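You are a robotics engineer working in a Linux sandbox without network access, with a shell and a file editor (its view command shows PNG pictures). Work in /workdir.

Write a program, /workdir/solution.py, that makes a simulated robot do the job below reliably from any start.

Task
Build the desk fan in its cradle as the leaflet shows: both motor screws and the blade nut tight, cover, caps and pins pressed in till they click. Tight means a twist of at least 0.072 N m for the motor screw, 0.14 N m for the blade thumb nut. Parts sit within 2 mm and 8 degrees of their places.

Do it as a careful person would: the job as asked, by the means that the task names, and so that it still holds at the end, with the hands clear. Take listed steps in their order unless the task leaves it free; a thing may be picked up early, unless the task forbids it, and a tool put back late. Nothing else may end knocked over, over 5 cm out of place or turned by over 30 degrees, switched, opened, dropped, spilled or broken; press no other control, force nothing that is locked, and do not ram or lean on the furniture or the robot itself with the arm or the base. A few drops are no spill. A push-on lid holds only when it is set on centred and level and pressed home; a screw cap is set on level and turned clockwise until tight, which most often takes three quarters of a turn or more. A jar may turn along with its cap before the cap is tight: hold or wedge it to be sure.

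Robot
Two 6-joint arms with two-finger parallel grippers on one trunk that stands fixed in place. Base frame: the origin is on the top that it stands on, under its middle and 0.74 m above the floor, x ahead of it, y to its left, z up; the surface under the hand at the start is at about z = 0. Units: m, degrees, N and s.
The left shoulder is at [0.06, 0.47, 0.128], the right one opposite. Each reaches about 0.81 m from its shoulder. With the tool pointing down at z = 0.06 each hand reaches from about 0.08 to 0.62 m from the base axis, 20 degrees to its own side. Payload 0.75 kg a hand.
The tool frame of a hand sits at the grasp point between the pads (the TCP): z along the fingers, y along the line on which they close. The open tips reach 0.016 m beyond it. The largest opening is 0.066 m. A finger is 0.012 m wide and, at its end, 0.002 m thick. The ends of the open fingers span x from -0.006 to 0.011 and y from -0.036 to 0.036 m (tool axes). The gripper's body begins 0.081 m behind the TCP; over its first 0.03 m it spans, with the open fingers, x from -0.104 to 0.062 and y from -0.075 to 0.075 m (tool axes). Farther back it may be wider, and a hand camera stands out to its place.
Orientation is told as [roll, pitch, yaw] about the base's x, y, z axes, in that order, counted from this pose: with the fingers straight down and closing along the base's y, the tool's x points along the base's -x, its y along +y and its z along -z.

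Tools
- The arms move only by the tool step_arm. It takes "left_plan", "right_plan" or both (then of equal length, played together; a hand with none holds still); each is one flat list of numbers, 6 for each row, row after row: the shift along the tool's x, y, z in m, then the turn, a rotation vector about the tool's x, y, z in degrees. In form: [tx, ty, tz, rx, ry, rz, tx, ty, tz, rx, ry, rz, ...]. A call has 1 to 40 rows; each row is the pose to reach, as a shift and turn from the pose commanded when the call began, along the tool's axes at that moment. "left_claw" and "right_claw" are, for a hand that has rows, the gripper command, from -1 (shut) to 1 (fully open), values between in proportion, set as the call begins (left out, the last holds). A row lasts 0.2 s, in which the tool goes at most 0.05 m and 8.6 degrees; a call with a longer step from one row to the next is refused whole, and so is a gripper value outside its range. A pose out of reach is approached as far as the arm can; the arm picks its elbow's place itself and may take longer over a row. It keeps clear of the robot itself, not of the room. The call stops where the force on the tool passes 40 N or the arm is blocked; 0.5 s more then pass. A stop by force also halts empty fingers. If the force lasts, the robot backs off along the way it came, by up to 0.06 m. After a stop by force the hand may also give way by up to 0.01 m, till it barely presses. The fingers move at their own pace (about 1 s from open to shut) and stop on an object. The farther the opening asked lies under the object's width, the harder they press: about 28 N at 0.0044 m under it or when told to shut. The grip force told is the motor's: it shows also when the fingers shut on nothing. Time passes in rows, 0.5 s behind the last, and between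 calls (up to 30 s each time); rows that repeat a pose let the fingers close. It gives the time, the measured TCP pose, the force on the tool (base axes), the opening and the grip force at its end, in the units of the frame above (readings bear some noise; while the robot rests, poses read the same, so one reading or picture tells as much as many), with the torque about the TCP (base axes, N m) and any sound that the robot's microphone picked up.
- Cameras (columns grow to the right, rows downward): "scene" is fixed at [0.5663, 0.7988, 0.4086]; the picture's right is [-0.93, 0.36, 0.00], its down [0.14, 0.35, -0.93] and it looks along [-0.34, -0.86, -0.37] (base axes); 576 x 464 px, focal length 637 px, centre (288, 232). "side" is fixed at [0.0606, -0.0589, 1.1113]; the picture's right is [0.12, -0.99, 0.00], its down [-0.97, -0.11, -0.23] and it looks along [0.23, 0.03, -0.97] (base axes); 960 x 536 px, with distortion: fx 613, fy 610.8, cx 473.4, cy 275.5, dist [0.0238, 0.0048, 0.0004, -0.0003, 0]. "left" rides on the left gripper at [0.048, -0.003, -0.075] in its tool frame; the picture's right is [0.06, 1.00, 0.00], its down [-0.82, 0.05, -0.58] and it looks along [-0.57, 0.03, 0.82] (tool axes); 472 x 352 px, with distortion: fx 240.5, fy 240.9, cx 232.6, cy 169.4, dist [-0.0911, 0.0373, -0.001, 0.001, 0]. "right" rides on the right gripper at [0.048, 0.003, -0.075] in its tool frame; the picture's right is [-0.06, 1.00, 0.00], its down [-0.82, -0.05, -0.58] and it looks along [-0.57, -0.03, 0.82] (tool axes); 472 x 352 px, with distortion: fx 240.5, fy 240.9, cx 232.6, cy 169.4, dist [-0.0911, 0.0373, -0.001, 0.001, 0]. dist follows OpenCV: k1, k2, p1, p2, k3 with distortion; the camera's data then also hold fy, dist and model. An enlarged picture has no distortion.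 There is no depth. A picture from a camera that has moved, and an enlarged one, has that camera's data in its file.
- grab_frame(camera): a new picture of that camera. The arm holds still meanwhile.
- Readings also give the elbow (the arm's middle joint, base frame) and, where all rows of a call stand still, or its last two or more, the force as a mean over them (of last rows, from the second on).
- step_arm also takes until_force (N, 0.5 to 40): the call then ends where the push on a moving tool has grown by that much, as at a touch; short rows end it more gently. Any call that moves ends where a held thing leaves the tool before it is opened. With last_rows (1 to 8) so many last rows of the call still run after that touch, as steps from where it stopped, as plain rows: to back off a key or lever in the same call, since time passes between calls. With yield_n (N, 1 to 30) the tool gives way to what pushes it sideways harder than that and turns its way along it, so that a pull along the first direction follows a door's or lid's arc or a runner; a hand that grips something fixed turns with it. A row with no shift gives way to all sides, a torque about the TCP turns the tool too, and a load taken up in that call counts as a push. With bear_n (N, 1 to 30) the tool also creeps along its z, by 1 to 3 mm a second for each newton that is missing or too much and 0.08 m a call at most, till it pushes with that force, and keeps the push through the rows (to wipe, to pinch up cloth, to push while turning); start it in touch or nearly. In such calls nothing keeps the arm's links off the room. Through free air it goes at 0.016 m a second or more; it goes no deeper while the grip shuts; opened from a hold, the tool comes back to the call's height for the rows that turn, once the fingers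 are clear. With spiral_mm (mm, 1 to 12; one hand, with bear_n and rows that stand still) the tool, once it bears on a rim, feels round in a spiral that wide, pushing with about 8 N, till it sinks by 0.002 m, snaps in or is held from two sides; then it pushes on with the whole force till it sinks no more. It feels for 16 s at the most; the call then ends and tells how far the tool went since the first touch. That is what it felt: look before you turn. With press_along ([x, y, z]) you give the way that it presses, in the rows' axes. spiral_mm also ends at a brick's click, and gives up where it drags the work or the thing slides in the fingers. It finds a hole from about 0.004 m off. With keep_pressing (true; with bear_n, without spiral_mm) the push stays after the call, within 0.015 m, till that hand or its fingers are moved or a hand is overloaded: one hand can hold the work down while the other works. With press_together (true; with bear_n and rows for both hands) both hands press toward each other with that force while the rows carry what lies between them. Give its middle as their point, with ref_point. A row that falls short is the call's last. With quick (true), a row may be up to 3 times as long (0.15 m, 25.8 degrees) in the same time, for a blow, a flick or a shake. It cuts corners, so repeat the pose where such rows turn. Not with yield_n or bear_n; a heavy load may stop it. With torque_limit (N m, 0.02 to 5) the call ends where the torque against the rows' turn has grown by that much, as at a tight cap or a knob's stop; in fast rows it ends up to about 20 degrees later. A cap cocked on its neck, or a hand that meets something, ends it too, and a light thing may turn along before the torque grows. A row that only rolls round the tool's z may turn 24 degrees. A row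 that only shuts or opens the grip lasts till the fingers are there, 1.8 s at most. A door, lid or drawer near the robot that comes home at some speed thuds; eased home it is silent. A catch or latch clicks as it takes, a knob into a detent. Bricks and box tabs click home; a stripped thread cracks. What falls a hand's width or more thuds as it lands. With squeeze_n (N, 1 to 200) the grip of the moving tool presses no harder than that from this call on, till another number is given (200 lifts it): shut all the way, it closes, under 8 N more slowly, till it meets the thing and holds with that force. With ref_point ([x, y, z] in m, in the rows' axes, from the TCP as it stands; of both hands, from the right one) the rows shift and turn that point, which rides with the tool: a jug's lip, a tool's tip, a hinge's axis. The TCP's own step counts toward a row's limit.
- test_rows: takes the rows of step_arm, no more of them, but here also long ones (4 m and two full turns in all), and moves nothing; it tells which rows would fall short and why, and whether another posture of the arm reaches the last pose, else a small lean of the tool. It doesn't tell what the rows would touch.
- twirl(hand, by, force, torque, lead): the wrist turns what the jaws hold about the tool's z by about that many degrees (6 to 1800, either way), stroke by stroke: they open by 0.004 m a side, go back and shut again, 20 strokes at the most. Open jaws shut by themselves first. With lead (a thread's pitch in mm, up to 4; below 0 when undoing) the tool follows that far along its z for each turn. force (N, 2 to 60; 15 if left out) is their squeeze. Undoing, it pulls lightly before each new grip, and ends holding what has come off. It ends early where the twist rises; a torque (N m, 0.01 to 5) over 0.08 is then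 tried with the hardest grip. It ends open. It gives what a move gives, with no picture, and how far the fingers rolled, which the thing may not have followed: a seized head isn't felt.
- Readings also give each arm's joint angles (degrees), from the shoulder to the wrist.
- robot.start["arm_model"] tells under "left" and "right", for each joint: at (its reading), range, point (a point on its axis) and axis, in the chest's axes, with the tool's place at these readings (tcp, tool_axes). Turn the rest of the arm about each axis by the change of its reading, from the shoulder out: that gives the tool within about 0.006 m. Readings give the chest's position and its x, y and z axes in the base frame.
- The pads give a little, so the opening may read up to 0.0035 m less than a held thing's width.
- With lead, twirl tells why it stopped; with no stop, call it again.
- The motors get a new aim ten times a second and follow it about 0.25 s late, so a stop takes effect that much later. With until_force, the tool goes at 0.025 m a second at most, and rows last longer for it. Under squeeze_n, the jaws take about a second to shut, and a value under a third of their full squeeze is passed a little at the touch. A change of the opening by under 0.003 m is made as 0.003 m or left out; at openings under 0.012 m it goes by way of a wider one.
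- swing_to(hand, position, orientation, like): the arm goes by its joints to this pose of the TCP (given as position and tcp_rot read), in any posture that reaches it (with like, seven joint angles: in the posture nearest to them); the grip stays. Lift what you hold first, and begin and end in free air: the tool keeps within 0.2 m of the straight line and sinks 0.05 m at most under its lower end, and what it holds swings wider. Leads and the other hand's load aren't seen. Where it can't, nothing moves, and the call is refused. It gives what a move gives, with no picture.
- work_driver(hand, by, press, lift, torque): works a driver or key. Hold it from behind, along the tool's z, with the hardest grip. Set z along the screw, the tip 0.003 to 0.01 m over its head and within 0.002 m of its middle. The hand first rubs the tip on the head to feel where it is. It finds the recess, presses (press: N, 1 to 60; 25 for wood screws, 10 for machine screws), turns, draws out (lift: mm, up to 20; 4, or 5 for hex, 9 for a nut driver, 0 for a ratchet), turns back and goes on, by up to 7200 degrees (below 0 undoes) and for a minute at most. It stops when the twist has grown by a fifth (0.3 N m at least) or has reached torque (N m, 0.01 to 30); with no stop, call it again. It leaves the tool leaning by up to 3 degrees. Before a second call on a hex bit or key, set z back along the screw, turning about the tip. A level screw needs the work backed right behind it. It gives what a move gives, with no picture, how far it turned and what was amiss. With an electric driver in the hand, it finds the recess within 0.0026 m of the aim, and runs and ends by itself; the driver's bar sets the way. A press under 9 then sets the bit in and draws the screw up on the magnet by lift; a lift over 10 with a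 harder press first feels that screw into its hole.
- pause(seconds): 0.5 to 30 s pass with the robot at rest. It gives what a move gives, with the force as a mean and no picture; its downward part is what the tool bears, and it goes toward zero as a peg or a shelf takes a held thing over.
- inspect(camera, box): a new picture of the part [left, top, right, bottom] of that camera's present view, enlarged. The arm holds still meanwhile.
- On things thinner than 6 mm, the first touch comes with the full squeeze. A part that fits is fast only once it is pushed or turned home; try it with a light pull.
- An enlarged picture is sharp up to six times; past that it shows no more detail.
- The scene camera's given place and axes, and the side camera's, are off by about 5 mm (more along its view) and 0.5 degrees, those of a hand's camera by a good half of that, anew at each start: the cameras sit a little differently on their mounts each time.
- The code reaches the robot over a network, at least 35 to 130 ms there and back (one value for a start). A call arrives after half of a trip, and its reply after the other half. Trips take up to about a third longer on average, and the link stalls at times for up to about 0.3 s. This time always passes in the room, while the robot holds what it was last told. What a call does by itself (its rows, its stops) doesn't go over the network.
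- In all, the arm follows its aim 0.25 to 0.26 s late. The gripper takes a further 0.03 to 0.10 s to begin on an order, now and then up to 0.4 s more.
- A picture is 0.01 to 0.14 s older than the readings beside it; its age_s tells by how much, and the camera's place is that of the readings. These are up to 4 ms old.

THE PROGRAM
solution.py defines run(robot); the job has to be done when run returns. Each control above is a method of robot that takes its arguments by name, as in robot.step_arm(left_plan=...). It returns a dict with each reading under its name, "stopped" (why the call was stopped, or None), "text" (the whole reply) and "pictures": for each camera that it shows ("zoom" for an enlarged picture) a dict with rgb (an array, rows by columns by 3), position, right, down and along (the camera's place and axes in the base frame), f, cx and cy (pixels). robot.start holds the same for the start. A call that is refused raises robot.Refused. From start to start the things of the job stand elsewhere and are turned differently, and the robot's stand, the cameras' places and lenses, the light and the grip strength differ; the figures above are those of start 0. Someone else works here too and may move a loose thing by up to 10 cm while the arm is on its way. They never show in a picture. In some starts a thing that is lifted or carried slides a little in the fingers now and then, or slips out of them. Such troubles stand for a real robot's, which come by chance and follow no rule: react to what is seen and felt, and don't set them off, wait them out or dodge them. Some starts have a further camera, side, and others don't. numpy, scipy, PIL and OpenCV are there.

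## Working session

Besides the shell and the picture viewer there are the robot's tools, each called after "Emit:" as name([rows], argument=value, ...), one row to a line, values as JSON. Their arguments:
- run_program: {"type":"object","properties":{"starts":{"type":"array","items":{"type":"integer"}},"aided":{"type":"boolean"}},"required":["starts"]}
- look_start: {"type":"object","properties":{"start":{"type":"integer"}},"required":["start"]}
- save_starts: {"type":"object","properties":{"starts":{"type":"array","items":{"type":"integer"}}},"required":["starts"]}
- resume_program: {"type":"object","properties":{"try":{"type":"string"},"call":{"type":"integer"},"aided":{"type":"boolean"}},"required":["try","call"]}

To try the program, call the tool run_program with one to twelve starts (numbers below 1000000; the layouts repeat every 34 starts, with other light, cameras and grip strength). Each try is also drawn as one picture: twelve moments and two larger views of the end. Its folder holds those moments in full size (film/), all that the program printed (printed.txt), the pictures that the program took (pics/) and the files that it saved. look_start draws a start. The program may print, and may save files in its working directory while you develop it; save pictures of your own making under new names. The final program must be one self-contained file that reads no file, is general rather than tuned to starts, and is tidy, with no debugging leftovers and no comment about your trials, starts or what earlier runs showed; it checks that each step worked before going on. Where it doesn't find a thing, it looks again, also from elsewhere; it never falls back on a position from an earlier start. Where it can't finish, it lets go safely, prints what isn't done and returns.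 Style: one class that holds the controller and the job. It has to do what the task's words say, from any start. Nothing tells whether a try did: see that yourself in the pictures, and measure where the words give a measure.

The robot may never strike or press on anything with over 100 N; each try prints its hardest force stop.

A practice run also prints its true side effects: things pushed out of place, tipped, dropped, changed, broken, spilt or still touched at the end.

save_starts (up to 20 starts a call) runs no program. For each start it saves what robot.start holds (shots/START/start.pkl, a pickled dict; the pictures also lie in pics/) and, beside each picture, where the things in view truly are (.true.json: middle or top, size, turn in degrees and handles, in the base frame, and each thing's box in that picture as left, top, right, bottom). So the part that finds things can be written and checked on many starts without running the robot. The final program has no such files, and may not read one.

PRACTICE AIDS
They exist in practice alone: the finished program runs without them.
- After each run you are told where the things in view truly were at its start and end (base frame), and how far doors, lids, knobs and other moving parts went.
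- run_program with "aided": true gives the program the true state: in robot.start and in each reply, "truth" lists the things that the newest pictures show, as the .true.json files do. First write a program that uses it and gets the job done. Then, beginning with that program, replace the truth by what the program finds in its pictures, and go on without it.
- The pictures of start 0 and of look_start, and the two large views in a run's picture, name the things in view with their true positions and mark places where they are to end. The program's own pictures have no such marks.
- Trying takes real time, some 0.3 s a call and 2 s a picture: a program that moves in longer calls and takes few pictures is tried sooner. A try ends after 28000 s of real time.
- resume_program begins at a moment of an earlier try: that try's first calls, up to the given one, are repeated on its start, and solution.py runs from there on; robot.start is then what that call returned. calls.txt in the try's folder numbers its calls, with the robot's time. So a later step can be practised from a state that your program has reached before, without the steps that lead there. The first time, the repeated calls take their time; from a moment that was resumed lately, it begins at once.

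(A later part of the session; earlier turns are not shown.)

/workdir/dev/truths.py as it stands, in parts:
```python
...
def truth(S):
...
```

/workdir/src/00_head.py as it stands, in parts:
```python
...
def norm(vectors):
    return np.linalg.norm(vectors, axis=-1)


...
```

```bash
cd /workdir; cat src/42_survey.py src/44_detect.py src/50_things.py
```

```text
    # ---------------------------------------------------------------- survey

    def viewpoint(self, arm, target, distance, floor=0.1, slant=(0, 0), scatter=14):
        """A free posture, near the present one, in which the camera sees the target; with its cost."""
        best = (np.inf, None)
        for attempt in range(260):
            if attempt > 90 and best[1] is not None:
                break
            away = self.random.normal(0, scatter * (0.4 + attempt / 130), 2)
            far = distance * self.random.uniform(0.92, 1.08 + attempt / 1000)
            pose = self.eye_pose(arm, target, far, self.random.uniform(-180, 180), away + slant)
            goal = posture(arm.base, pose)
            if goal is None or pose[2, 3] < floor or goal[2] < 30 * DEG:
                continue
            cost = norm(away) / 10 + np.abs(goal - self.angles(arm)).max() * 0.5
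            if cost < best[0] and self.room(arm, goal).min() > 0.022:
                sight = np.linspace(target, (pose @ arm.mount)[:3, 3], 12)[3:]
                if self.gaps(sight).min() > 0.015:
                    best = (cost, goal)
        return best

    def panorama(self, arm):
        """Four enlarged pictures of what lies beyond the fingers, joined into one."""
        tiles = [self.snap(arm, arm.size * corner, arm.size * np.add(corner, 0.35))
                 for corner in itertools.product((0.18, 0.47), (0.02, 0.31))]
        whole, size = SimpleNamespace(**vars(tiles[-1])), np.array(tiles[0].image.shape[1::-1])
        rays = np.array([(np.array([(0, 0), size]) - tile.centre) / tile.f for tile in tiles])
        low, high = np.sort(rays[:, 0], 0)[1], np.sort(rays[:, 1], 0)[-2]
        whole.centre, total = -low * whole.f, 0
        fade = np.outer(*(np.minimum(np.arange(n), np.arange(n)[::-1]) + 0.01 for n in size[::-1])).astype(np.float32)
        for tile in tiles:
            scale = whole.f / tile.f
            layers = np.dstack([tile.image * fade[..., None], fade])
            total = total + cv2.warpAffine(layers, np.c_[np.eye(2) * scale, whole.centre - tile.centre * scale],
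                                           ((high - low) * whole.f).astype(int))
        whole.image = total[..., :3] / np.maximum(total[..., 3:], 1e-6)
        return whole

    def sweep(self, spots):
        """Overlapping pictures of the bench round the spots."""
        pictures = []
        for arm in self.arms:
            for x, y in spots:
                if (y > 0) == (arm is self.left):
                    cost, goal = self.viewpoint(arm, (x, y, 0), 0.29, 0.12)
                    if goal is not None:
                        self.work_with(arm)
                        self.travel(arm, goal, rest=3)
                        pictures.append(self.panorama(arm))
        return pictures

    def work_with(self, arm):
        """Gets the other arm out of the way."""
        mate = self.other(arm)
        if np.abs(self.angles(mate) - PARKED * (mate.side, 1, 1, 1, 1, 1)).max() > 4 * DEG:
            self.park(mate)


    # ------------------------------------------------------------- detecting

    @staticmethod
    def grain_of(image):
        """For each pixel how surely a sharp edge runs there, times the cosine and sine of twice its angle."""
        across, down = (cv2.Sobel(image, cv2.CV_32F, *order) / 4 for order in ((1, 0), (0, 1)))
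        energy = (across ** 2 + down ** 2).mean(2) + 1e-6
        ridge = np.maximum(np.sqrt(energy) - cv2.GaussianBlur(np.sqrt(energy), (0, 0), 1.5), 0) ** 2
        sure = ridge / (ridge + 0.8 * np.median(energy) + 0.1 + 0.01 * energy) / energy
        return np.dstack([(across ** 2 - down ** 2).mean(2) * sure, 2 * (across * down).mean(2) * sure])

    def chart(self, pictures, z, cell):
        """The pictures' edges as seen from straight above on a level, each place from its best picture."""
        origin = np.array([AREA[0][0], AREA[1][0], z]) * MM
        size = (np.ptp(AREA, axis=1) / cell).astype(int)
        chart, best = np.zeros((*size[::-1], 2), np.float32), np.zeros(size[::-1], np.float32)
        for picture in pictures:
            height, width = picture.image.shape[:2]
            pixels = np.dstack(np.meshgrid(np.linspace(0, width, 48), np.linspace(0, height, 36))).reshape(-1, 2)
            camera = inverse(picture.view)
            rays = np.c_[(pixels - picture.centre) / picture.f, np.ones(len(pixels))] @ camera[:3, :3].T
            points = camera[:3, 3] + rays * ((origin[2] - camera[2, 3]) / np.minimum(rays[:, 2], -0.3))[:, None]
            free = np.pad(~self.behind_fingers(picture, points).reshape(36, 48)[1:-1, 1:-1], 1).astype(np.uint8)
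            inward = np.clip(cv2.distanceTransform(free, cv2.DIST_L2, 3) - 1, 0, 9)
            worth = (inward * unit(rays)[:, 2].reshape(36, 48) ** 4).astype(np.float32)
            cells = (points - origin)[:, :2] / (cell * MM)
            low, high = np.clip([cells.min(0), cells.max(0)], 0, size).astype(int)
            if (high - low).min() > 20:
                warp = cv2.findHomography(cells[free.ravel() > 0] - low, pixels[free.ravel() > 0])[0]
                fine = max(int(round(cell * MM * picture.f / camera[2, 3] * 0.7)), 1)
                finer = np.array([[1, 0, (1 - fine) / 2], [0, 1, (1 - fine) / 2], [0, 0, fine]])
                level = cv2.warpPerspective(picture.image, warp @ finer, (high - low) * fine, flags=cv2.INTER_LINEAR | cv2.WARP_INVERSE_MAP,
                                            borderMode=cv2.BORDER_REPLICATE)
                edges = cv2.resize(self.grain_of(level), high - low, interpolation=cv2.INTER_AREA) * fine
                worth = cv2.warpPerspective(cv2.resize(worth, (width, height)), warp, high - low, flags=cv2.INTER_LINEAR | cv2.WARP_INVERSE_MAP)
                box = np.s_[low[1]:high[1], low[0]:high[0]]
                better = worth > best[box]
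                chart[box][better], best[box][better] = edges[better], worth[better]
        return chart, origin

    def spot(self, model, rest, level, fold, pictures, count):
        """The poses at which the model's edges near a level (mm) match the pictures best.

        rest: its pose at the bench's origin.
        """
        above = SimpleNamespace(view=inverse(shift(z=2) @ DOWN), f=2000, centre=np.array([500, 500]), hands=[],
                                image=np.empty((1000, 1000, 0)))
        points, tangents, _ = self.edges(model, rest, above)
        points, tangents = apply(rest, points) / MM, tangents @ rest[:3, :3].T
        near = np.abs(points[:, 2] - level) < 6.5
        points, angles = points[near, :2], np.arctan2(tangents[near, 1], tangents[near, 0])
        reach = norm(points).max()
        cell = 0.8 if reach < 22 else 1.5
        chart, origin = self.chart(pictures, level, cell)
        chart = cv2.GaussianBlur(chart, (0, 0), 1.0)
        half = int(reach / cell) + 2
        yaws = np.linspace(0, 360 / fold, int(2 * np.pi * reach / fold / (2.4 * cell)), endpoint=False) if fold else [0]
        best, turns = np.full(chart.shape[:2], -np.inf, np.float32), np.zeros(chart.shape[:2])
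        chart = cv2.copyMakeBorder(chart, half, half, half, half, cv2.BORDER_CONSTANT)
        for yaw in yaws:
            at = np.round(points @ turn(z=yaw)[:2, :2].T / cell).astype(int) + half
            template = np.zeros((2 * half + 1, 2 * half + 1, 2), np.float32)
            np.add.at(template, (at[:, 1], at[:, 0]), -np.c_[np.cos(2 * (angles + yaw * DEG)), np.sin(2 * (angles + yaw * DEG))])
            score = cv2.matchTemplate(chart, template, cv2.TM_CCORR) / len(points)
            turns[score > best], best = yaw, np.maximum(best, score)
        rows, columns = np.nonzero(best >= cv2.dilate(best, np.ones((9, 9), np.uint8)))
        order = np.argsort(-best[rows, columns])[:count]
        return [(best[r, c], lying(*origin[:2] + np.array([c, r]) * cell * MM, turns[r, c]) @ rest) for r, c in zip(rows[order], columns[order])]

    # ---------------------------------------------------------------- things

    def add_thing(self, part, pose):
        thing = SimpleNamespace(part=part, name=f"{part.name} {len(self.things)}", fitted=False)
        self.things.append(thing)
        self.note_thing(thing, pose)
        return thing

    def note_thing(self, thing, pose):
        """Records where a thing stands, and the room that it takes."""
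        thing.pose = pose
        if tilt(pose) < 8:
            x, y, z = pose[:3, 3] / MM
            self.blocks[thing.name] = thing.part.blocks + (x, y, heading(pose), 0, 0, 0, z)
        else:
            thing.pose = pose if thing.part.fold else belly_down(pose)
            (x, y, z), r = apply(pose, thing.part.balls[:, :3]).T / MM, thing.part.balls[:, 3] / MM
            self.blocks[thing.name] = np.c_[x, y, 0 * r, r, r, r, z + r]

    def the(self, part):
        return next(thing for thing in self.things if thing.part is part)

    def screens(self, arm, thing):
        """The other things that may hide some of the thing from the arm's camera."""
        screens = []
        for other in self.things:
            if arm.load is not None and other is arm.load.thing:
                if other is not thing:
                    screens.append((other.part.model, self.tool(arm) @ arm.load.pose))
            elif other is not thing and other.name in self.blocks:
                apart = norm(other.pose[:2, 3] - thing.pose[:2, 3])
                if apart < other.part.radius + thing.part.radius + 0.03:
                    screens.append((other.part.model, other.pose))
        return screens

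    def close_up(self, arm, part, pose, margin):
        return self.picture(arm, apply(pose, part.balls[:, :3]), margin + part.balls[:, 3].max() / MM)

    @staticmethod
    def slack(part, aside, up, lean, spin):
        return aside, aside, up, lean, lean, spin if part.fold else 0.01

    def locate(self, arm, thing, radius):
        """Fits a standing thing in a new picture; it is sought that far (mm) from where it was."""
        part, screens = thing.part, self.screens(arm, thing)
        picture = self.close_up(arm, part, thing.pose, radius + 3)
        guesses = [thing.pose]
        if radius > 3:
            guesses += self.search(part.model, picture, thing.pose, radius, (-4, 0, 4) if part.fold else (0,), 1, 2, screens)
        slack = self.slack(part, 8, 1.5, 0.4, 8) if tilt(thing.pose) < 30 else (0.7, 8, 8, 10, 2, 0.01)
        best = max((self.fit(part.model, [picture], guess, slack, 2, screens) for guess in guesses), key=lambda fit: fit.count)
        if best.share > 0.55 and best.count > 25:
            self.note_thing(thing, best.pose)
            return True
        return False

    def examine(self, thing):
        """Finds out from two sides how a pin lies."""
        middle = apply(thing.pose, PIN.model.middle)
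        arm = min(self.arms, key=lambda arm: norm(arm.base[:2, 3] - middle[:2]))
        self.work_with(arm)
        pictures = []
        for slant in ((12, 22), (12, -22)):
            _, goal = self.viewpoint(arm, middle, 0.15, 0.06, slant, 7)
            if goal is not None:
                self.travel(arm, goal, rest=3)
                pictures.append(self.picture(arm, [middle], 28))
        screens = self.screens(arm, thing)
        guesses = [guess for picture in pictures
                   for guess in self.search(PIN.model, picture, thing.pose, 10, range(0, 360, 8), 1, 2, screens)]
        fits = [self.fit(PIN.model, pictures, guess, (5, 5, 5, 12, 12, 0.01), 3, screens) for guess in guesses]
        best = max(fits, key=lambda fit: fit.count, default=None)
        if best is None or best.share < 0.55:
            raise Moved("a push pin isn't where it was")
        self.note_thing(thing, best.pose)

    def check_load(self, arm, radius=2.5):
        """Fits the held thing in a new picture, and returns its pose."""
        load, part = arm.load, arm.load.part
        if not part.width - 5 * MM < arm.width < part.width + 3.5 * MM:
            raise Trouble(f"the {part.name} isn't held well")
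        picture = self.close_up(arm, part, self.tool(arm) @ load.pose, radius + 3)
        guess = picture.tool @ load.pose
        hold = apply(guess, part.hold)
        closing = picture.tool[:3, 1]
        guesses = [shift(*hold) @ turn(*closing * lean) @ shift(*-hold) @ guess for lean in (0, 5, -5)]
        slack = self.slack(part, 2, 1.5, 3, 3)
        best = max((self.fit(part.model, [picture], start, slack, radius, prior=guess) for start in guesses), key=lambda fit: fit.count)
        if best.share < 0.45:
            raise Trouble(f"the {part.name} isn't seen in the fingers")
        load.pose = inverse(picture.tool) @ best.pose
        return best.pose
```

```bash
cd /workdir; cat src/55_handle.py src/60_job.py; cat dev/run.py dev/ol.py
```

```text
    # -------------------------------------------------------------- grasping

    @staticmethod
    def grasps(thing):
        """The ways to hold a thing, as the tool's poses in the thing's frame."""
        part = thing.part
        if part is DRIVER:
            yield shift(*part.hold) @ turn(y=-14) @ DOWN @ shift(-3 * MM, 0, -2 * MM)
            return
        if part is ROTOR:
            for gap, closing in itertools.product(range(106, 466, 72), ACROSS):
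                yield turn(z=gap) @ shift(5 * MM, 0, part.hold[2]) @ turn(z=closing) @ DOWN @ shift(*-FINGER_ENDS)
            return
        if part is NUT:
            yield from (shift(*part.hold) @ turn(z=closing) @ DOWN @ shift(z=-FINGER_ENDS[2]) for closing in part.closings)
            return
        if part is PIN:
            for lean, closing in itertools.product(range(-50, 51, 10), ACROSS):
                aslant = shift(*part.hold) @ turn(y=tilt(thing.pose) + lean) @ shift(-lean / 20 * MM, 0, -4.5 * MM)
                yield aslant @ turn(z=closing) @ DOWN @ shift(*-FINGER_ENDS)
            return
        offsets = (0, 20, -20, 40, -40, 56, -56) if part is COVER else (0,)
        for closing, lean, offset in itertools.product(part.closings, range(-40, 41, 10), offsets):
            ends = shift(*part.hold) @ turn(z=closing) @ shift(offset * MM, 0, 3 * MM * abs(np.sin(lean * DEG)))
            yield ends @ turn(y=lean) @ DOWN @ shift(*-FINGER_ENDS)

    def ease(self, arm, poses, width, touching):
        """How awkward it is for the arm to take the tool poses; infinite where it can't."""
        postures = [posture(arm.base, pose) for pose in poses]
        if any(angles is None for angles in postures):
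            return np.inf
        body, fingers = (gaps.min() / MM for gaps in self.clearance(arm, postures, width, None, touching, True))
        if body < 8 or fingers < -0.5:
            return np.inf
        margins = np.minimum(postures - LOWEST, HIGHEST - postures).min(0) / DEG
        return (np.maximum(1 - margins / (10, 10, 22, 20, 22, 20), 0) ** 2).sum() * 6 \
            + max(1 - body / 30, 0) ** 2 * 3 + max(1 - fingers / 5, 0) ** 2 * 6 + ((180 - tilt(poses[0])) / 17) ** 2

    def plan(self, thing, seats, touching=(), arms=None):
        """The best way to take the thing to one of the seats: (cost, arm, grasp, seat)."""
        part, picks = thing.part, []
        for arm, grasp in itertools.product(arms or self.arms, self.grasps(thing)):
            tool = thing.pose @ grasp
            poses = [tool, tool @ shift(z=-0.05), raised(tool, 0.025)]
            off_centre = norm(apply(grasp, FINGER_ENDS) - part.hold) / 0.03
            picks.append((self.ease(arm, poses, part.width + part.spare, [thing.name]) + off_centre ** 2, arm, grasp))
        best = (np.inf, None, None, None)
        for cost, arm, grasp in sorted(picks, key=lambda pick: pick[0])[:60]:
            for seat in seats if cost < best[0] - 0.1 else ():
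                poses = [seat @ grasp, raised(seat @ grasp, 0.045)]
                total = cost + self.ease(arm, poses, part.width + 6 * MM, [thing.name, *touching])
                if total < best[0]:
                    best = (total, arm, grasp, seat)
        return best

    def pick(self, arm, thing, grasp):
        """Takes the thing up, steered by the camera."""
        part, planned = thing.part, thing.pose
        self.work_with(arm)
        self.set_claw(arm, part.width + part.spare)
        depth = max(part.blocks[:, 6].max() * MM - part.hold[2], 0)
        self.travel(arm, thing.pose @ grasp @ shift(z=-depth - 0.035), rest=2)
        if not self.locate(arm, thing, 10):
            raise Moved(f"the {part.name} isn't where it was")
        self.glide(arm, thing.pose @ grasp @ shift(z=-0.018), rest=2)
        if not self.locate(arm, thing, 2):
            raise Moved(f"the {part.name} isn't where it was")
        self.settle(arm, thing.pose @ grasp @ shift(z=-0.011), 0.9, FINGER_ENDS, 2)
        self.glide(arm, thing.pose @ grasp, 0.004, rest=2)
        self.settle(arm, thing.pose @ grasp, 0.9, FINGER_ENDS, 0.7, 4)
        self.set_claw(arm, 0)
        pose = inverse(self.tool(arm)) @ thing.pose
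        pose[1, 3] -= apply(pose, part.hold)[1]
        arm.load = SimpleNamespace(thing=thing, part=part, pose=pose)
        del self.blocks[thing.name]
        self.glide(arm, raised(self.tool(arm), 0.022), 0.006, rest=1)
        self.check_load(arm)

    # ------------------------------------------------------------- inserting

    def pushing(self, arm, point, force):
        """The joint offsets that make the arm push at a point with that force."""
        return jacobian(chain(arm.base, self.angles(arm)), point)[:3].T @ force / STIFFNESS

    def relax(self, arm):
        """Aims the arm at where it is, so that it pushes no more."""
        self.drive(arm, [self.angles(arm)], push=arm.lag[arm.way, range(6)] - arm.lag.mean(0), rest=1, learn=False)

    def press(self, arm, goal, point, forces, rest=3):
        """Pushes down with each force in turn, keeping the tool plumb with the goal; yields after each.

        point: where it pushes, in the tool's frame. What it yields is how far (mm) that is above its goal.
        """
        def height():
            return apply(self.tool(arm), point)[2] - apply(goal, point)[2]

        trim = np.zeros(6)
        for force in forces:
            plumb = posture(arm.base, raised(goal, height()))
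            if plumb is None:
                raise Trouble(f"out of the {arm.name} arm's reach")
            trim = np.clip(trim + 0.7 * (plumb - self.angles(arm)), -1.5 * DEG, 1.5 * DEG)
            push = self.pushing(arm, apply(goal, point), (0, 0, -force))
            friction = arm.lag.mean(0) + np.array([0, -1, -1, 0, 0, 0]) * np.sign(push) * PLAY
            self.aim_at(arm, [plumb - arm.zeros - friction + push + trim] * (1 + rest))
            yield height() / MM

    def let_go(self, arm, gap=8):
        load = arm.load
        self.relax(arm)
        self.note_thing(load.thing, self.tool(arm) @ load.pose)
        self.set_claw(arm, load.part.width + gap * MM)
        arm.load = None
        self.glide(arm, self.tool(arm) @ shift(z=-0.03), 0.006, rest=1)

    def insert(self, arm, guide, place, entry):
        """Lowers the held thing to its place in the guide's frame; returns how far (mm) it stays above.

        entry: how far (mm) above its place it first meets something.
        """
        load = arm.load

        def goal(height):
            return raised(guide.pose @ place, height * MM) @ inverse(load.pose)

        self.travel(arm, goal(entry + 22), rest=2)
        for height in (entry + 8, entry + 2):
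            self.check_load(arm)
            if guide.part is not None:
                self.locate(arm, guide, 2)
            self.glide(arm, goal(height), 0.006, rest=2)
        self.settle(arm, goal(entry + 2), 0.45, load.pose[:3, 3], 1.0)
        push = self.pushing(arm, (guide.pose @ place)[:3, 3], (0, 0, -3))
        self.glide(arm, goal(0), 0.003, rest=3, push=push, learn=False)
        return step_of(inverse(guide.pose @ place) @ self.tool(arm) @ load.pose) / UNITS

    def free_seats(self, thing, near):
        """Poses in which the thing could lie on the bare bench, the nearest to a point first."""
        part = thing.part
        grid = np.array([(x, y, 0) for x in np.arange(-0.2, 0.21, 0.02) for y in np.arange(-0.34, 0.35, 0.02)])
        free = grid[self.gaps(grid, [thing.name]) > part.radius + (0.04 if part is PIN else 0.018)]
        lie = shift(z=4.1 * MM) @ turn(y=-80) @ shift(z=-0.016) if part is PIN else shift()
        for spot in free[np.argsort(norm(free[:, :2] - near))][::3][:12]:
            yield [shift(*spot) @ turn(z=yaw) @ lie for yaw in range(0, 360, 30)]

    def set_aside(self, thing, near):
        for seats in self.free_seats(thing, near):
            cost, arm, grasp, seat = self.plan(thing, seats)
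            if arm is not None:
                self.pick(arm, thing, grasp)
                self.insert(arm, BENCH_TOP, seat, 3)
                self.let_go(arm)
                return
        raise Trouble(f"no place to put the {thing.part.name}")

    # ------------------------------------------------------------------- job

    def mount(self, thing, guide, place, entry):
        """Takes a thing to its place on the guide, by way of the bench's middle if no one arm can."""
        fold = thing.part.fold
        places = [place @ turn(z=yaw) for yaw in np.arange(0, 360, 360 / (fold if fold in range(1, 6) else 24))]
        touching = [self.the(HOUSING).name, "plate", "brackets"]
        cost, arm, grasp, seat = self.plan(thing, [guide.pose @ place for place in places], touching)
        if arm is None:
            self.set_aside(thing, (-0.13, 0.02))
            cost, arm, grasp, seat = self.plan(thing, [guide.pose @ place for place in places], touching)
        place = inverse(guide.pose) @ seat
        self.pick(arm, thing, grasp)
        self.insert(arm, guide, place, entry)
        return arm
"""development runner: builds the program from src/, logs, checkpoints"""
import sys,os,glob,pickle,traceback,time
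sys.path.insert(0,'/workdir/dev')
SRC=''.join(open(f).read() for f in sorted(glob.glob('/workdir/src/*.py')))
open('fan_built.py','w').write(SRC) if os.getcwd().startswith('/workdir/runs') else None
import linecache; linecache.cache['fan']=(len(SRC),None,SRC.splitlines(True),'fan')
exec(compile(SRC,'fan','exec'),globals())
np.set_printoptions(precision=2,suppress=True,linewidth=160)
RUN=os.path.basename(os.getcwd()); START=int(RUN.split('start')[-1].split('_')[0]) if 'start' in RUN else None
LOG=open('log.txt','w',buffering=1) if START is not None else sys.stdout
T0=time.time()
class Spy:
    def __init__(s,robot): s.r=robot; s.n=0; s.start=robot.start; s.Refused=robot.Refused; s.clock=robot.start.get('clock',0); s.truth=robot.start.get('truth')
    def __getattr__(s,k):
        f=getattr(s.r,k)
        def g(**a):
            out=f(**a); s.n+=1; s.clock=out.get('clock',s.clock)
            if out.get('truth') is not None: s.truth=out['truth']
            if out.get('stopped'): log('STOPPED',k,out['stopped'])
            for l in out.get('text','').split('\n'):
                if 'sound' in l or 'heard' in l or 'short' in l: log('TEXT',l)
            return out
        return g
SPY=None
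def log(*a): print(f'[{SPY.n if SPY else 0} {SPY.clock if SPY else 0:.0f}s {time.time()-T0:.0f}r]',*a,file=LOG)
def checkpoint(b,name):
    b.note(b.robot.pause(seconds=.5))
    d={k:v for k,v in b.__dict__.items() if k!='robot'}
    pickle.dump((SPY.n,d),open(f'/workdir/ck/{START}_{name}.pkl','wb')); log('CHECKPOINT',name,SPY.n); print('ck',name,RUN,SPY.n)
def begin(robot,name=None):
    global SPY
    SPY=Spy(robot)
    if name is None: return FanBuilder(SPY)
    b=FanBuilder.__new__(FanBuilder); SPY.n,d=pickle.load(open(f'/workdir/ck/{START}_{name}.pkl','rb')); b.__dict__.update(d); b.robot=SPY; b.note(robot.start); return b
def guarded(fn):
    def run(robot):
        try: fn(robot)
        except Exception:
            t=traceback.format_exc(); log(t); print('\n'.join(l for l in t.split('\n') if not set(l)<=set(' ^~'))[-700:])
    return run
# ---- parts survive pickling by name; pictures and fits are recorded
PARTS={v.name:v for v in list(globals().values()) if isinstance(v,SimpleNamespace) and hasattr(v,'closings')}
MODELS={**{n:p.model for n,p in PARTS.items()},'cradle':CRADLE}
class Pk(pickle.Pickler):
    def persistent_id(s,o):
        if isinstance(o,SimpleNamespace):
            if hasattr(o,'closings'): return ('p',o.name)
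            if hasattr(o,'relief'): return ('m',next(n for n,m in MODELS.items() if m is o))
class Un(pickle.Unpickler):
    def persistent_load(s,k): return PARTS.get(k[1]) if k[0]=='p' else MODELS.get(k[1])
def dump(o,f):
    with open(f,'wb') as h: Pk(h).dump(o)
def load(f): return Un(open(f,'rb')).load()
def checkpoint(b,name):
    b.note(b.robot.pause(seconds=.5))
    dump((SPY.n,{k:v for k,v in b.__dict__.items() if k!='robot'}),f'/workdir/ck/{START}_{name}.pkl'); log('CHECKPOINT',name,SPY.n); print('ck',name,RUN,SPY.n)
def begin(robot,name=None):
    global SPY
    SPY=Spy(robot); record()
    if name is None: return FanBuilder(SPY)
    b=FanBuilder.__new__(FanBuilder); SPY.n,d=load(f'/workdir/ck/{START}_{name}.pkl'); b.__dict__.update(d); b.robot=SPY; b.note(robot.start); return b
def P6(X): return step_of(X)/UNITS
def mname(m): return next((n for n,x in MODELS.items() if x is m),'?')
RECENT=[]
def flush(keep=0):
    while len(RECENT)>keep:
        p=RECENT.pop(0); q=SimpleNamespace(**p.__dict__); q.image=cv2.imencode('.jpg',np.clip(p.image+.5,0,255).astype(np.uint8),[1,97,cv2.IMWRITE_JPEG_SAMPLING_FACTOR,cv2.IMWRITE_JPEG_SAMPLING_FACTOR_444])[1]; q.slopes=None
        dump(q,f'p/{p.n:04d}.pkl')
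def record():
    os.makedirs('p',exist_ok=True); snap,fit=FanBuilder.snap,FanBuilder.fit
    def snap2(s,*a,**k):
        p=snap(s,*a,**k); p.n=SPY.n; p.fits={}; RECENT.append(p); flush(30); return p
    def fit2(s,model,pictures,guess,slack,reach,screens=(),prior=None,**k):
        r=fit(s,model,pictures,guess,slack,reach,screens,prior,**k); n=mname(model)
        for p in pictures:
            if hasattr(p,'fits') and (n not in p.fits or r.count>p.fits[n][0].count): p.fits[n]=(r,list(screens),guess if prior is None else prior)
        return r
    FanBuilder.snap,FanBuilder.fit=snap2,fit2
def trace(name,show):
    f=getattr(FanBuilder,name)
    def g(s,*a,**k):
        r=f(s,*a,**k); log(name,*show(s,r,*a,**k)); return r
    setattr(FanBuilder,name,g)
def lastfit(part):
    r=RECENT[-1].fits.get(part.name); return (f'share {r[0].share:.2f} n {r[0].count:.0f} moved',P6(inverse(r[2])@r[0].pose)) if r else ('nofit',)
def guarded(fn):
    def run(robot):
        try: fn(robot)
        except Exception:
            t=traceback.format_exc(); log(t); print('\n'.join(l for l in t.split('\n') if not set(l)<=set(' ^~'))[-700:])
        flush()
    return run
def things_from_truth(b):
    from truths import truth
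    K=dict(housing=HOUSING,eared=MOTOR,screw=SCREW,rotor=ROTOR,nut=NUT,pack=BATTERY,board=BOARD,cover=COVER,wheel=WHEEL,guard=GUARD,pin=PIN,hub=HUB); b.things=b.things[:1]
    for t in truth(START)[0]:
        P=next((p for k,p in K.items() if k in t['name'] and 'driver' not in t['name']),None)
        if P is PIN: b.add_thing(P,lying(*t['w'][:2],t['yaw'],t['w'][2])@turn(y=80)@shift(z=-.016))
        elif P: b.add_thing(P,lying(*t['w'][:2],t['yaw']+180*(P is ROTOR),.021*(P is SCREW)))
def traces():
    trace('locate',lambda s,r,arm,t,*a,**k:(t.name,r,*lastfit(t.part)))
    trace('check_load',lambda s,r,arm,*a,**k:(arm.load.part.name,'w',arm.width,*lastfit(arm.load.part)))
    trace('settle',lambda s,r,*a,**k:(f'{r:.2f}',))
    trace('examine',lambda s,r,t:(t.name,t.pose[:3,3]/MM,f'tilt {tilt(t.pose):.0f}',*lastfit(PIN)[:1]))
    trace('insert',lambda s,r,*a,**k:(r,))
    trace('plan',lambda s,r,t,*a,**k:(t.name,f'{r[0]:.1f}',r[1] and (r[1].name,round(180-tilt(t.pose@r[2])),round(180-tilt(r[3]@r[2])))))
def tr(k): return [(t['centre'],t['yaw'],t['tilt']) for t in SPY.truth or () if k in t['name']]
def claw_trace():
    f=FanBuilder.set_claw
    def g(s,arm,width,**k):
        a=s.tool(arm); f(s,arm,width,**k); log('claw',arm.name,f'{width/MM:.1f} -> {arm.width/MM:.1f} F',s.reply[arm.name+'_finger_force'],'ends',apply(a,FINGER_ENDS)/MM,'then',P6(inverse(a)@s.tool(arm))[:3])
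    FanBuilder.set_claw=g
def T(k):
    """truth in the cradle frame (mm), as last seen"""
    from truths import truth
    off=truth(START)[1]
    return [(t['name'],np.round((np.array(t['centre'])-off)/MM,1).tolist(),t['yaw'],t['tilt']) for t in SPY.truth or () if k in t['name']]
def peek(b,arm,thing,*keys):
    b.picture(arm,[thing.pose[:3,3]],45); log('PEEK',thing.name,P6(thing.pose),*[T(k) for k in keys])
"""offline helpers for the world-frame code"""
import sys; sys.path.insert(0,'/workdir/dev')
import run
from run import *
from mont import mont
from scipy.spatial import cKDTree
import inspect as _i
B=FanBuilder.__new__(FanBuilder)
def ck(name):
    b=FanBuilder.__new__(FanBuilder); b.__dict__.update(pickle.load(open(f'/workdir/ck/{name}.pkl','rb'))[1]); return b
def defaults(fn): return {k:v.default for k,v in _i.signature(fn).parameters.items()}
def overlay(p,items,scale=1,gain=1.0,crop=None,screens=(),rad=14):
    im=cv2.resize(np.clip(p.image*gain,0,255).astype(np.uint8)[:,:,::-1],None,fx=scale,fy=scale,interpolation=cv2.INTER_CUBIC).copy(); al=[]
    for m,X in items:
        P,D,W=B.edges(m,X,p,screens)
        if not len(P): continue
        u,n,s=B.outline(p,X,P,D); o,c=B.match(p,u,n,W,np.maximum(0.7e-3*s,1.5)); al.append(u)
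        for a,oo,cc,ss in zip(u,o,c,s):
            ok=cc>2.5 and abs(oo)<3*np.hypot(.25,.08e-3*ss)
            cv2.circle(im,tuple(np.round(((a+.5)*scale-.5)*16).astype(int)),rad,(255,0,255) if ok else (0,0,255) if cc>2.5 else (0,255,255),-1,cv2.LINE_AA,4)
    if crop is not None and al:
        u=np.vstack(al)*scale; lo=np.maximum(u.min(0)-crop,0).astype(int); hi=(u.max(0)+crop).astype(int); im=im[lo[1]:hi[1],lo[0]:hi[0]]
    return im.copy()
def rgb(p,gain=1): return np.clip(p.image*gain,0,255).astype(np.uint8)[:,:,::-1].copy()
def refine(fn,par,free,views,reach=(1.5,1.0,0.7,0.5,0.5),slack=(30,30,30,8,8,8),sig=2.0):
    """views: list of [pictures, pose]; fits the parameters named in free together with the poses"""
    par=dict(par); p0=np.array([par[k] for k in free],float)
    for rc in reach:
        m=fn(**par); ms=[fn(**dict(par,**{k:par[k]+1e-3})) for k in free]
        H=np.eye(len(free))/sig**2; g=(p0-[par[k] for k in free])/sig**2
        for v in views:
            r=B.fit(m,v[0],v[1],slack,rc); v[1]=r.pose; v[2:]=[r]
            A=[];b=[];w=[]
            for p in v[0]:
                P,D,W=B.edges(m,v[1],p)
                if not len(P): continue
                u,n,s=B.outline(p,v[1],P,D); o,c=B.match(p,u,n,W,np.maximum(rc*1e-3*s,1.5))
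                cols=[]
                for m2 in ms:
                    P2,_,_=B.edges(m2,v[1],p); d,i=cKDTree(P2).query(P)
                    u2=B.project(p,apply(v[1],P2[i]))[0]; cols.append(np.where(d<2e-5,((u2-u)*n).sum(1)/s*1e6,0))
                for k in range(6):
                    e=np.zeros(6); e[k]=1e-6; u2=B.project(p,apply(v[1]@motion(e),P))[0]; cols.append(((u2-u)*n).sum(1)/s*1e6)
                A.append(np.array(cols).T); b.append(o/s*1e3); nz=np.hypot(.25/s*1e3,.08)
                w.append(np.clip((c-1)/4,0,1)*np.clip(1-(o/s*1e3/np.maximum(rc,4*nz))**2,0,1)**2/(3*nz)**2)
            if not A: continue
            A=np.vstack(A);b=np.concatenate(b);w=np.concatenate(w); N=A.T@(A*w[:,None]); r=A.T@(w*b); k=len(free)
            N[k:,k:]+=np.diag(1/(np.array(slack)*np.r_[1,1,1,[17.45]*3])**2)
            S=N[:k,k:]@np.linalg.inv(N[k:,k:]); H+=N[:k,:k]-S@N[k:,:k]; g=g+r[:k]-S@r[k:]
        d=np.linalg.solve(H,g)
        for k,x in zip(free,d): par[k]+=float(x)
    sd=np.sqrt(np.diag(np.linalg.inv(H)))
    print(', '.join(f'{k}={par[k]:.2f}({s:.2f})' for k,s in zip(free,sd)),'| share',[round(float(v[2].share),2) for v in views])
    return par
def unpack(p): p.image=p.image.astype(np.float32); return p
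def closeups(name,starts=(0,5)):
    return [(t,unpack(p)) for S in starts for t,p in pickle.load(open(f'/workdir/data/close{S}.pkl','rb')) if name in t['name']]
def survey(S): return [unpack(p) for p in pickle.load(open(f'/workdir/data/sv{S}.pkl','rb'))]
def rect(p,X,z,xr,yr,s=0.15,grid=10,gain=1.0):
    xs=np.arange(xr[0],xr[1],s); ys=np.arange(yr[1],yr[0],-s)
    G=np.stack(np.meshgrid(xs,ys),-1); P=np.concatenate([G,np.full(G.shape[:2]+(1,),z)],-1)/1000
    u=B.project(p,apply(X,P))[0].astype(np.float32)
    im=np.clip(cv2.remap(p.image,u,None,cv2.INTER_CUBIC)[:,:,::-1]*gain,0,255).astype(np.uint8).copy(); o=im.copy()
    if grid:
        for x in np.arange(np.ceil(xr[0]/grid)*grid,xr[1],grid):
            i=int(round((x-xr[0])/s)); cv2.line(o,(i,0),(i,len(ys)),(0,0,255),1); [cv2.putText(m,'%g'%x,(i+2,len(ys)-4),0,0.4,(0,255,255)) for m in(im,o)]
        for y in np.arange(np.ceil(yr[0]/grid)*grid,yr[1],grid):
            i=int(round((yr[1]-y)/s)); cv2.line(o,(0,i),(len(xs),i),(0,0,255),1); [cv2.putText(m,'%g'%y,(2,i-2),0,0.4,(0,255,255)) for m in(im,o)]
    return cv2.addWeighted(im,0.75,o,0.25,0)
def ray(p,u):
    C=inverse(p.view); return C[:3,3],unit(C[:3,:3]@np.r_[(np.array(u)-p.centre)/p.f,1])
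def tri(*obs):
    A=np.zeros((3,3)); b=np.zeros(3)
    for p,u in obs:
        o,d=ray(p,u); M=np.eye(3)-np.outer(d,d); A+=M; b+=M@o
    return np.linalg.solve(A,b)
def bp(p,u,z):
    o,d=ray(p,u); return o+d*(z-o[2])/d[2]
def ck(name):
    b=FanBuilder.__new__(FanBuilder); b.__dict__.update(load(f'/workdir/ck/{name}.pkl')[1]); return b
def rundir(r=None): return sorted(glob.glob(f'/workdir/runs/{r or ""}*'))[-1]
def pic(n,r=None):
    p=load(f'{rundir(r)}/p/{int(n):04d}.pkl'); p.image=cv2.imdecode(p.image,1).astype(np.float32); return p
def shown(p,gain=1.2,raw=False):
    im=rgb(p,gain)
    if not raw:
        for n,(r,sc,g) in p.fits.items():
            o=overlay(p,[(MODELS[n],r.pose)],gain=gain,screens=sc,rad=28); m=(o!=rgb(p,gain)).any(2); im[m]=o[m]
    return im
def world(S):
    """an offline builder on a saved start, with the things from the truth"""
    from truths import truth
    st=pickle.load(open(f'/workdir/shots/{S}/start.pkl','rb')); b=FanBuilder(SimpleNamespace(start=st)); off=truth(S)[1]
    for a in b.arms:
        a.errors[:2]=-off[:2]-(-.293,.02); a.base,a.zeros,a.mount=b.geometry(a,a.errors); a.read=PARKED*(a.side,1,1,1,1,1)
    b.note_stands(); run.START=S; things_from_truth(b); return b
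KEYS=dict(housing=HOUSING,eared=MOTOR,rotor=ROTOR,nut=NUT,pack=BATTERY,board=BOARD,cover=COVER,wheel=WHEEL,guard=GUARD,pin=PIN,hub=HUB)
def true_at(S,P):
    from truths import truth
    k=next(k for k,p in KEYS.items() if p is P); return [t for t in truth(S)[0] if k in t['name']]
DATA=(0,5,7,10,12,18,21,1,6,9)
```

```bash
cd /workdir; cat solution.py; cat dev/truths.py dev/see.py dev/lg; cat /tmp/t1.py /tmp/t2.py; ls runs | tail -20; tail -30 runs/047_start5/log.txt
```

```text
import sys; sys.path.insert(0,'/workdir/dev')
from run import *
import run as R
def pack(p):
    q=SimpleNamespace(**p.__dict__); q.image=np.clip(p.image+.5,0,255).astype(np.uint8); q.fits={}; return q
@guarded
def run(robot):
    b=begin(robot,'cal'); S=R.START
    P=b.sweep(SPOTS); log('swept',len(P)); pickle.dump([pack(p) for p in P],open(f'/workdir/data/sv{S}.pkl','wb'))
    checkpoint(b,'swept'); RECENT.clear()
import json,glob,numpy as np
def truth(S):
    out={}
    for f in glob.glob(f'/workdir/shots/{S%34}/pics/*.true.json'):
        for t in json.load(open(f))['things']: out[(t['name'],tuple(t['centre']))]=t
    T=list(out.values()); scr=[t for t in T if t['name']=='motor screw']
    if not scr: scr=[dict(centre=[.45,.055,0]),0][:1]*2
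    off=np.array([scr[0]['centre'][0]-.133,max(t['centre'][1] for t in scr)-.1,0])
    if len(scr)==1 and off[1]<-.06: off[1]+=.04
    for t in T: t['w']=np.array(t['centre'])-off
    return T,off
"""see.py RUN cols size n1 n2 a-b ... : montage of recorded pictures with their fits (suffix r: raw)"""
from ol import *
r=sys.argv[1] if sys.argv[1]!='.' else None; N=sorted(int(f[:-4]) for f in os.listdir(rundir(r)+'/p')); ims=[];L=[]
for a in sys.argv[4:]:
    raw=a.endswith('r'); a=a.rstrip('r'); lo,hi=map(int,a.split('-')) if '-' in a else (int(a),)*2
    for n in N:
        if lo<=n<=hi: p=pic(n,r); ims.append(shown(p,raw=raw)); L.append(f'{n} '+' '.join(f'{k} {v[0].share:.2f}' for k,v in p.fits.items()))
mont(ims,'/workdir/v/a.png',int(sys.argv[2]),int(sys.argv[3]),L)
#!/bin/bash
cat $(ls -d /workdir/runs/* | tail -1)/log.txt | grep -v '^ *[~^]*$' | tail -${1:-80}
LV={HOUSING.name:43,MOTOR.name:23,ROTOR.name:6,NUT.name:13,BATTERY.name:13,BOARD.name:3,COVER.name:19,WHEEL.name:11,GUARD.name:21,HUB.name:10,PIN.name:5}
for S in (6,21,10):
    P=survey(S); out=[]; t0=time.time()
    for part in KEYS.values():
        rest=shift(z=.0049)@turn(y=80)@shift(z=-.016) if part is PIN else shift()
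        c=B.spot(part.model,rest,LV[part.name],1 if part is PIN else part.fold,P,40)
        for t in true_at(S,part):
            d=[norm(apply(X,part.model.middle)[:2]-t['w'][:2]) for s,X in c]; i=next((i for i,x in enumerate(d) if x<.009),None)
            out.append(f'{part.name.split()[-1]}:{i}'+(f'({c[i][0]:.2f}/{c[i+1 if part is not PIN else 8][0]:.2f})' if i is not None and i<39 else ''))
    print(S,f'{time.time()-t0:.0f}s',*out)
S=6; P=survey(S); ch,grid=B.chart(P,5,.8)
m=np.clip(norm(ch)*300,0,255).astype(np.uint8); im=cv2.cvtColor(m,cv2.COLOR_GRAY2BGR)
for t in true_at(S,PIN): cv2.circle(im,(int((t['w'][0]/MM-AREA[0][0])/.8),int((t['w'][1]/MM-AREA[1][0])/.8)),32,(0,0,255),1)
cv2.imwrite('/workdir/v/a.png',np.ascontiguousarray(im.transpose(1,0,2)[::-1,::-1]))
rng=np.random.default_rng(0); ims=[];L=[]; res=[]
def lie(m,tl): return shift(*m)@turn(y=tl)@shift(z=-.016)
for S in DATA[2:]:
    for k,(t,ps) in enumerate(pickle.load(open(f'/workdir/data/pins{S}.pkl','rb'))):
        row=[]; t0=time.time()
        for j,p in enumerate(ps):
            unpack(p); m=t['w'][:2]+rng.normal(0,.002,2); G=[]
            for z,tl in ((.005,80),(.013,80),(.008,97),(.016,180)):
                G+=B.search(PIN.model,p,lie((*m,z),tl),9,range(0,360,8) if tl<180 else (0,),1,2)
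            F=[B.fit(PIN.model,[p],g,(6,6,6,14,14,.01),2.5) for g in G]; F=[B.fit(PIN.model,[p],f.pose,(6,6,6,14,14,.01),1) for f in sorted(F,key=lambda f:-f.count)[:3]]
            f=max(F,key=lambda f:f.count); c=apply(f.pose,(0,0,.016)); e=(c-t['w'])/MM
            row.append(f'{f.share:.2f} e({e[0]:.1f},{e[1]:.1f},{e[2]:.1f}) t{tilt(f.pose)-t["tilt"]:.0f}'); res.append((S,k,j,f))
        print(f'{S}.{k}',*row,sep=' | ')
pickle.dump(res,open('/tmp/pinfits.pkl','wb'))
041_start5
042_start5
043_start5
044_start5
045_start5
046_start5
047_start5
048_start5
049_start5
050_start1
050_start10
050_start12
050_start18
050_start21
050_start6
050_start7
050_start9
051_start6
052_start21
053_start10
[589 846s 58r] f 13 h 2.8 None [-0.9, 0.4, 15.7]
[590 848s 59r] f 15 h 2.8 None [-2.6, -2.8, 16.1]
[591 849s 59r] f 17 h 2.6 None [-0.4, -1.6, 17.3]
[592 850s 60r] f 19 h 2.6 None [1.4, 1.6, 22.2]
[593 852s 61r] f 21 h 2.6 None [0.9, 0.5, 23.6]
[594 853s 62r] f 23 h 2.6 None [-1.6, -0.7, 24.6]
[595 854s 63r] f 25 h 2.5 None [4.1, 4.6, 29.4]
[596 856s 64r] f 27 h 2.5 None [-3.0, -4.4, 26.8]
[597 857s 65r] f 29 h 2.5 None [3.5, 2.1, 35.5]
[600 860s 67r] locate speed wheel cap 14 True share 0.83 n 109 moved [ 0.09 -0.03  1.38 -0.12 -0.61  0.  ]
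[601 860s 67r] PEEK speed wheel cap 14 [  36.99  -72.69   70.16   -0.83    0.18 -179.94] [('speed wheel cap', [37.0, -73.0, 76.0], -180.0, 0)]
[602 861s 67r] CHECKPOINT wheel 602
[602 861s 68r] plan front guard 5 0.0 ('right', 0, 0)
[603 863s 68r] claw right 56.0 -> 55.9 F 0.1 ends [ 37.24 -72.53 114.9 ] then [-0.1  -0.26 -3.08]
[605 866s 69r] locate front guard 5 True share 0.97 n 483 moved [ 0.04 -0.07 -0.49  0.13 -0.02 -0.01]
[607 867s 70r] locate front guard 5 True share 0.93 n 411 moved [-0.02  0.    0.35  0.02  0.03 -0.03]
[608 868s 70r] settle 0.20
[609 870s 71r] settle 0.39
[610 872s 72r] claw right 0.0 -> 38.8 F 33.4 ends [-181.2  -152.54   21.88] then [-0.41  0.53  1.12]
[612 873s 73r] check_load front guard w 0.0388 share 0.86 n 311 moved [-1.7   0.14 -0.04  0.08  0.08  0.04]
[615 884s 79r] check_load front guard w 0.0388 share 0.88 n 319 moved [-0.07  0.01  0.01 -0.05 -0.04 -0.14]
[616 884s 80r] locate housing 0 False share 0.00 n 0 moved [0. 0. 0. 0. 0. 0.]
[618 886s 81r] check_load front guard w 0.0388 share 0.89 n 324 moved [-0.02  0.02 -0.01 -0.02 -0.01  0.08]
[619 886s 81r] locate housing 0 False share 0.00 n 0 moved [0. 0. 0. 0. 0. 0.]
[621 888s 82r] settle 0.34
[622 890s 84r] insert [-0.38  0.78  1.03  0.28 -0.15 -0.02]
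[624 892s 86r] claw right 48.0 -> 47.9 F 0.0 ends [ 1.21 29.06 69.99] then [-0.17  0.28  0.1 ]
[626 894s 86r] locate front guard 5 True share 0.95 n 409 moved [ 0.29 -0.93 -0.17 -0.2   0.07 -0.08]
[627 894s 87r] PEEK front guard 5 [-0.47 28.37 48.88  0.   -0.16 -0.17] [('front guard', [-1.0, 28.0, 63.0], 0.0, 0)]
[628 895s 87r] CHECKPOINT guard 628
```

View /workdir/start0/pics/000_side.png

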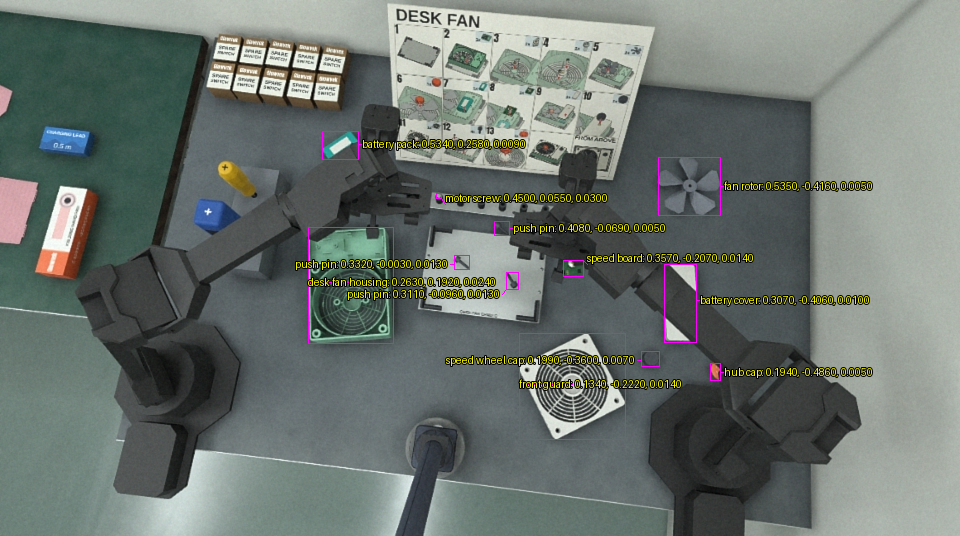

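```bash
cd /workdir; dev/py <<'E'
from truths import truth
for S in range(24):
    T,off=truth(S); out=[]
    for t in T:
        if 'pin' in t['name']:
            w=t['w']/MM
            near=min(((norm(u['w'][:2]-t['w'][:2])/MM,u['name'].split()[-1]) for u in T if u is not t))
            out.append(f"({w[0]:.0f},{w[1]:.0f},{w[2]:.0f}) t{t['tilt']:.0f}"+(f' {near[1]}{near[0]:.0f}' if near[0]<60 else ''))
    print(S,len(T),' | '.join(out))
E
```

```text
0 16 (91,-24,5) t80 pin45 | (-6,-51,13) t80 | (15,42,13) t80 | (122,-56,11) t80 pin45
1 16 (160,-97,8) t95 | (-129,1,5) t80 | (99,14,5) t80 | (67,-424,5) t80
2 16 (148,166,5) t80 pin35 | (151,-122,8) t64 | (147,201,5) t80 pin35 | (92,-198,5) t80 board54
3 16 (107,-194,5) t80 | (76,-124,5) t80 | (24,61,13) t80 | (198,-313,5) t80
4 16 (70,-184,5) t80 | (-4,-65,13) t80 | (-104,-167,5) t80 | (149,210,5) t80 nut47
5 16 (-45,5,13) t80 | (1,-217,5) t80 pin34 | (136,-233,5) t80 | (10,-250,5) t80 pin34
6 16 (229,-316,5) t80 | (-51,-62,13) t80 | (193,-261,5) t80 | (163,111,7) t93 screw32
7 16 (17,214,5) t80 | (183,-275,5) t80 | (88,200,5) t80 | (86,-340,16) t80 cap4
8 16 (120,352,5) t80 | (215,-249,5) t80 | (145,15,11) t80 | (38,3,13) t80
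9 16 (102,-5,5) t80 | (-117,35,5) t80 | (33,31,13) t80 | (263,-265,5) t80
10 16 (-41,-47,13) t80 | (136,-79,11) t80 | (165,-333,5) t80 | (71,-145,5) t80 board59
11 16 (183,344,5) t80 nut26 | (-91,-73,5) t80 | (28,61,13) t80 | (90,3,5) t80
12 16 (146,-290,9) t100 rotor32 | (-116,-60,5) t80 | (-120,32,5) t80 | (15,14,13) t80
13 16 (-29,-23,13) t80 | (-89,79,5) t80 | (-3,71,13) t80 | (-92,-34,5) t80
14 16 (185,-237,5) t80 | (111,7,5) t80 screw57 | (5,-59,13) t80 | (34,51,13) t80
15 16 (153,-262,5) t80 | (5,2,13) t80 pin56 | (-17,-50,13) t80 pin56 | (-2,-139,5) t80
16 16 (139,-314,5) t80 | (-138,22,5) t80 | (-40,2,13) t80 | (-51,125,5) t80
17 16 (-72,-123,5) t80 | (220,-257,5) t80 | (118,-373,5) t80 pin57 | (90,-323,5) t80 pin57
18 16 (0,12,13) t80 | (165,-122,5) t80 | (232,-299,11) t63 rotor33 | (185,-320,5) t80 pin51
19 16 (-106,94,5) t80 | (-20,-18,13) t80 | (-118,-98,5) t80 | (-38,-81,13) t80
20 16 (149,-131,5) t80 | (-118,-39,5) t80 | (141,-216,5) t80 | (-120,-269,5) t80
21 16 (141,-235,5) t80 | (123,189,5) t80 | (60,73,13) t80 pin42 | (102,72,16) t180 screw33
22 16 (108,-270,5) t80 | (-87,4,5) t80 | (249,-276,5) t80 | (168,-406,5) t80
23 16 (-58,-144,5) t80 | (15,39,13) t80 | (164,-116,7) t93 | (38,-352,5) t80
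```

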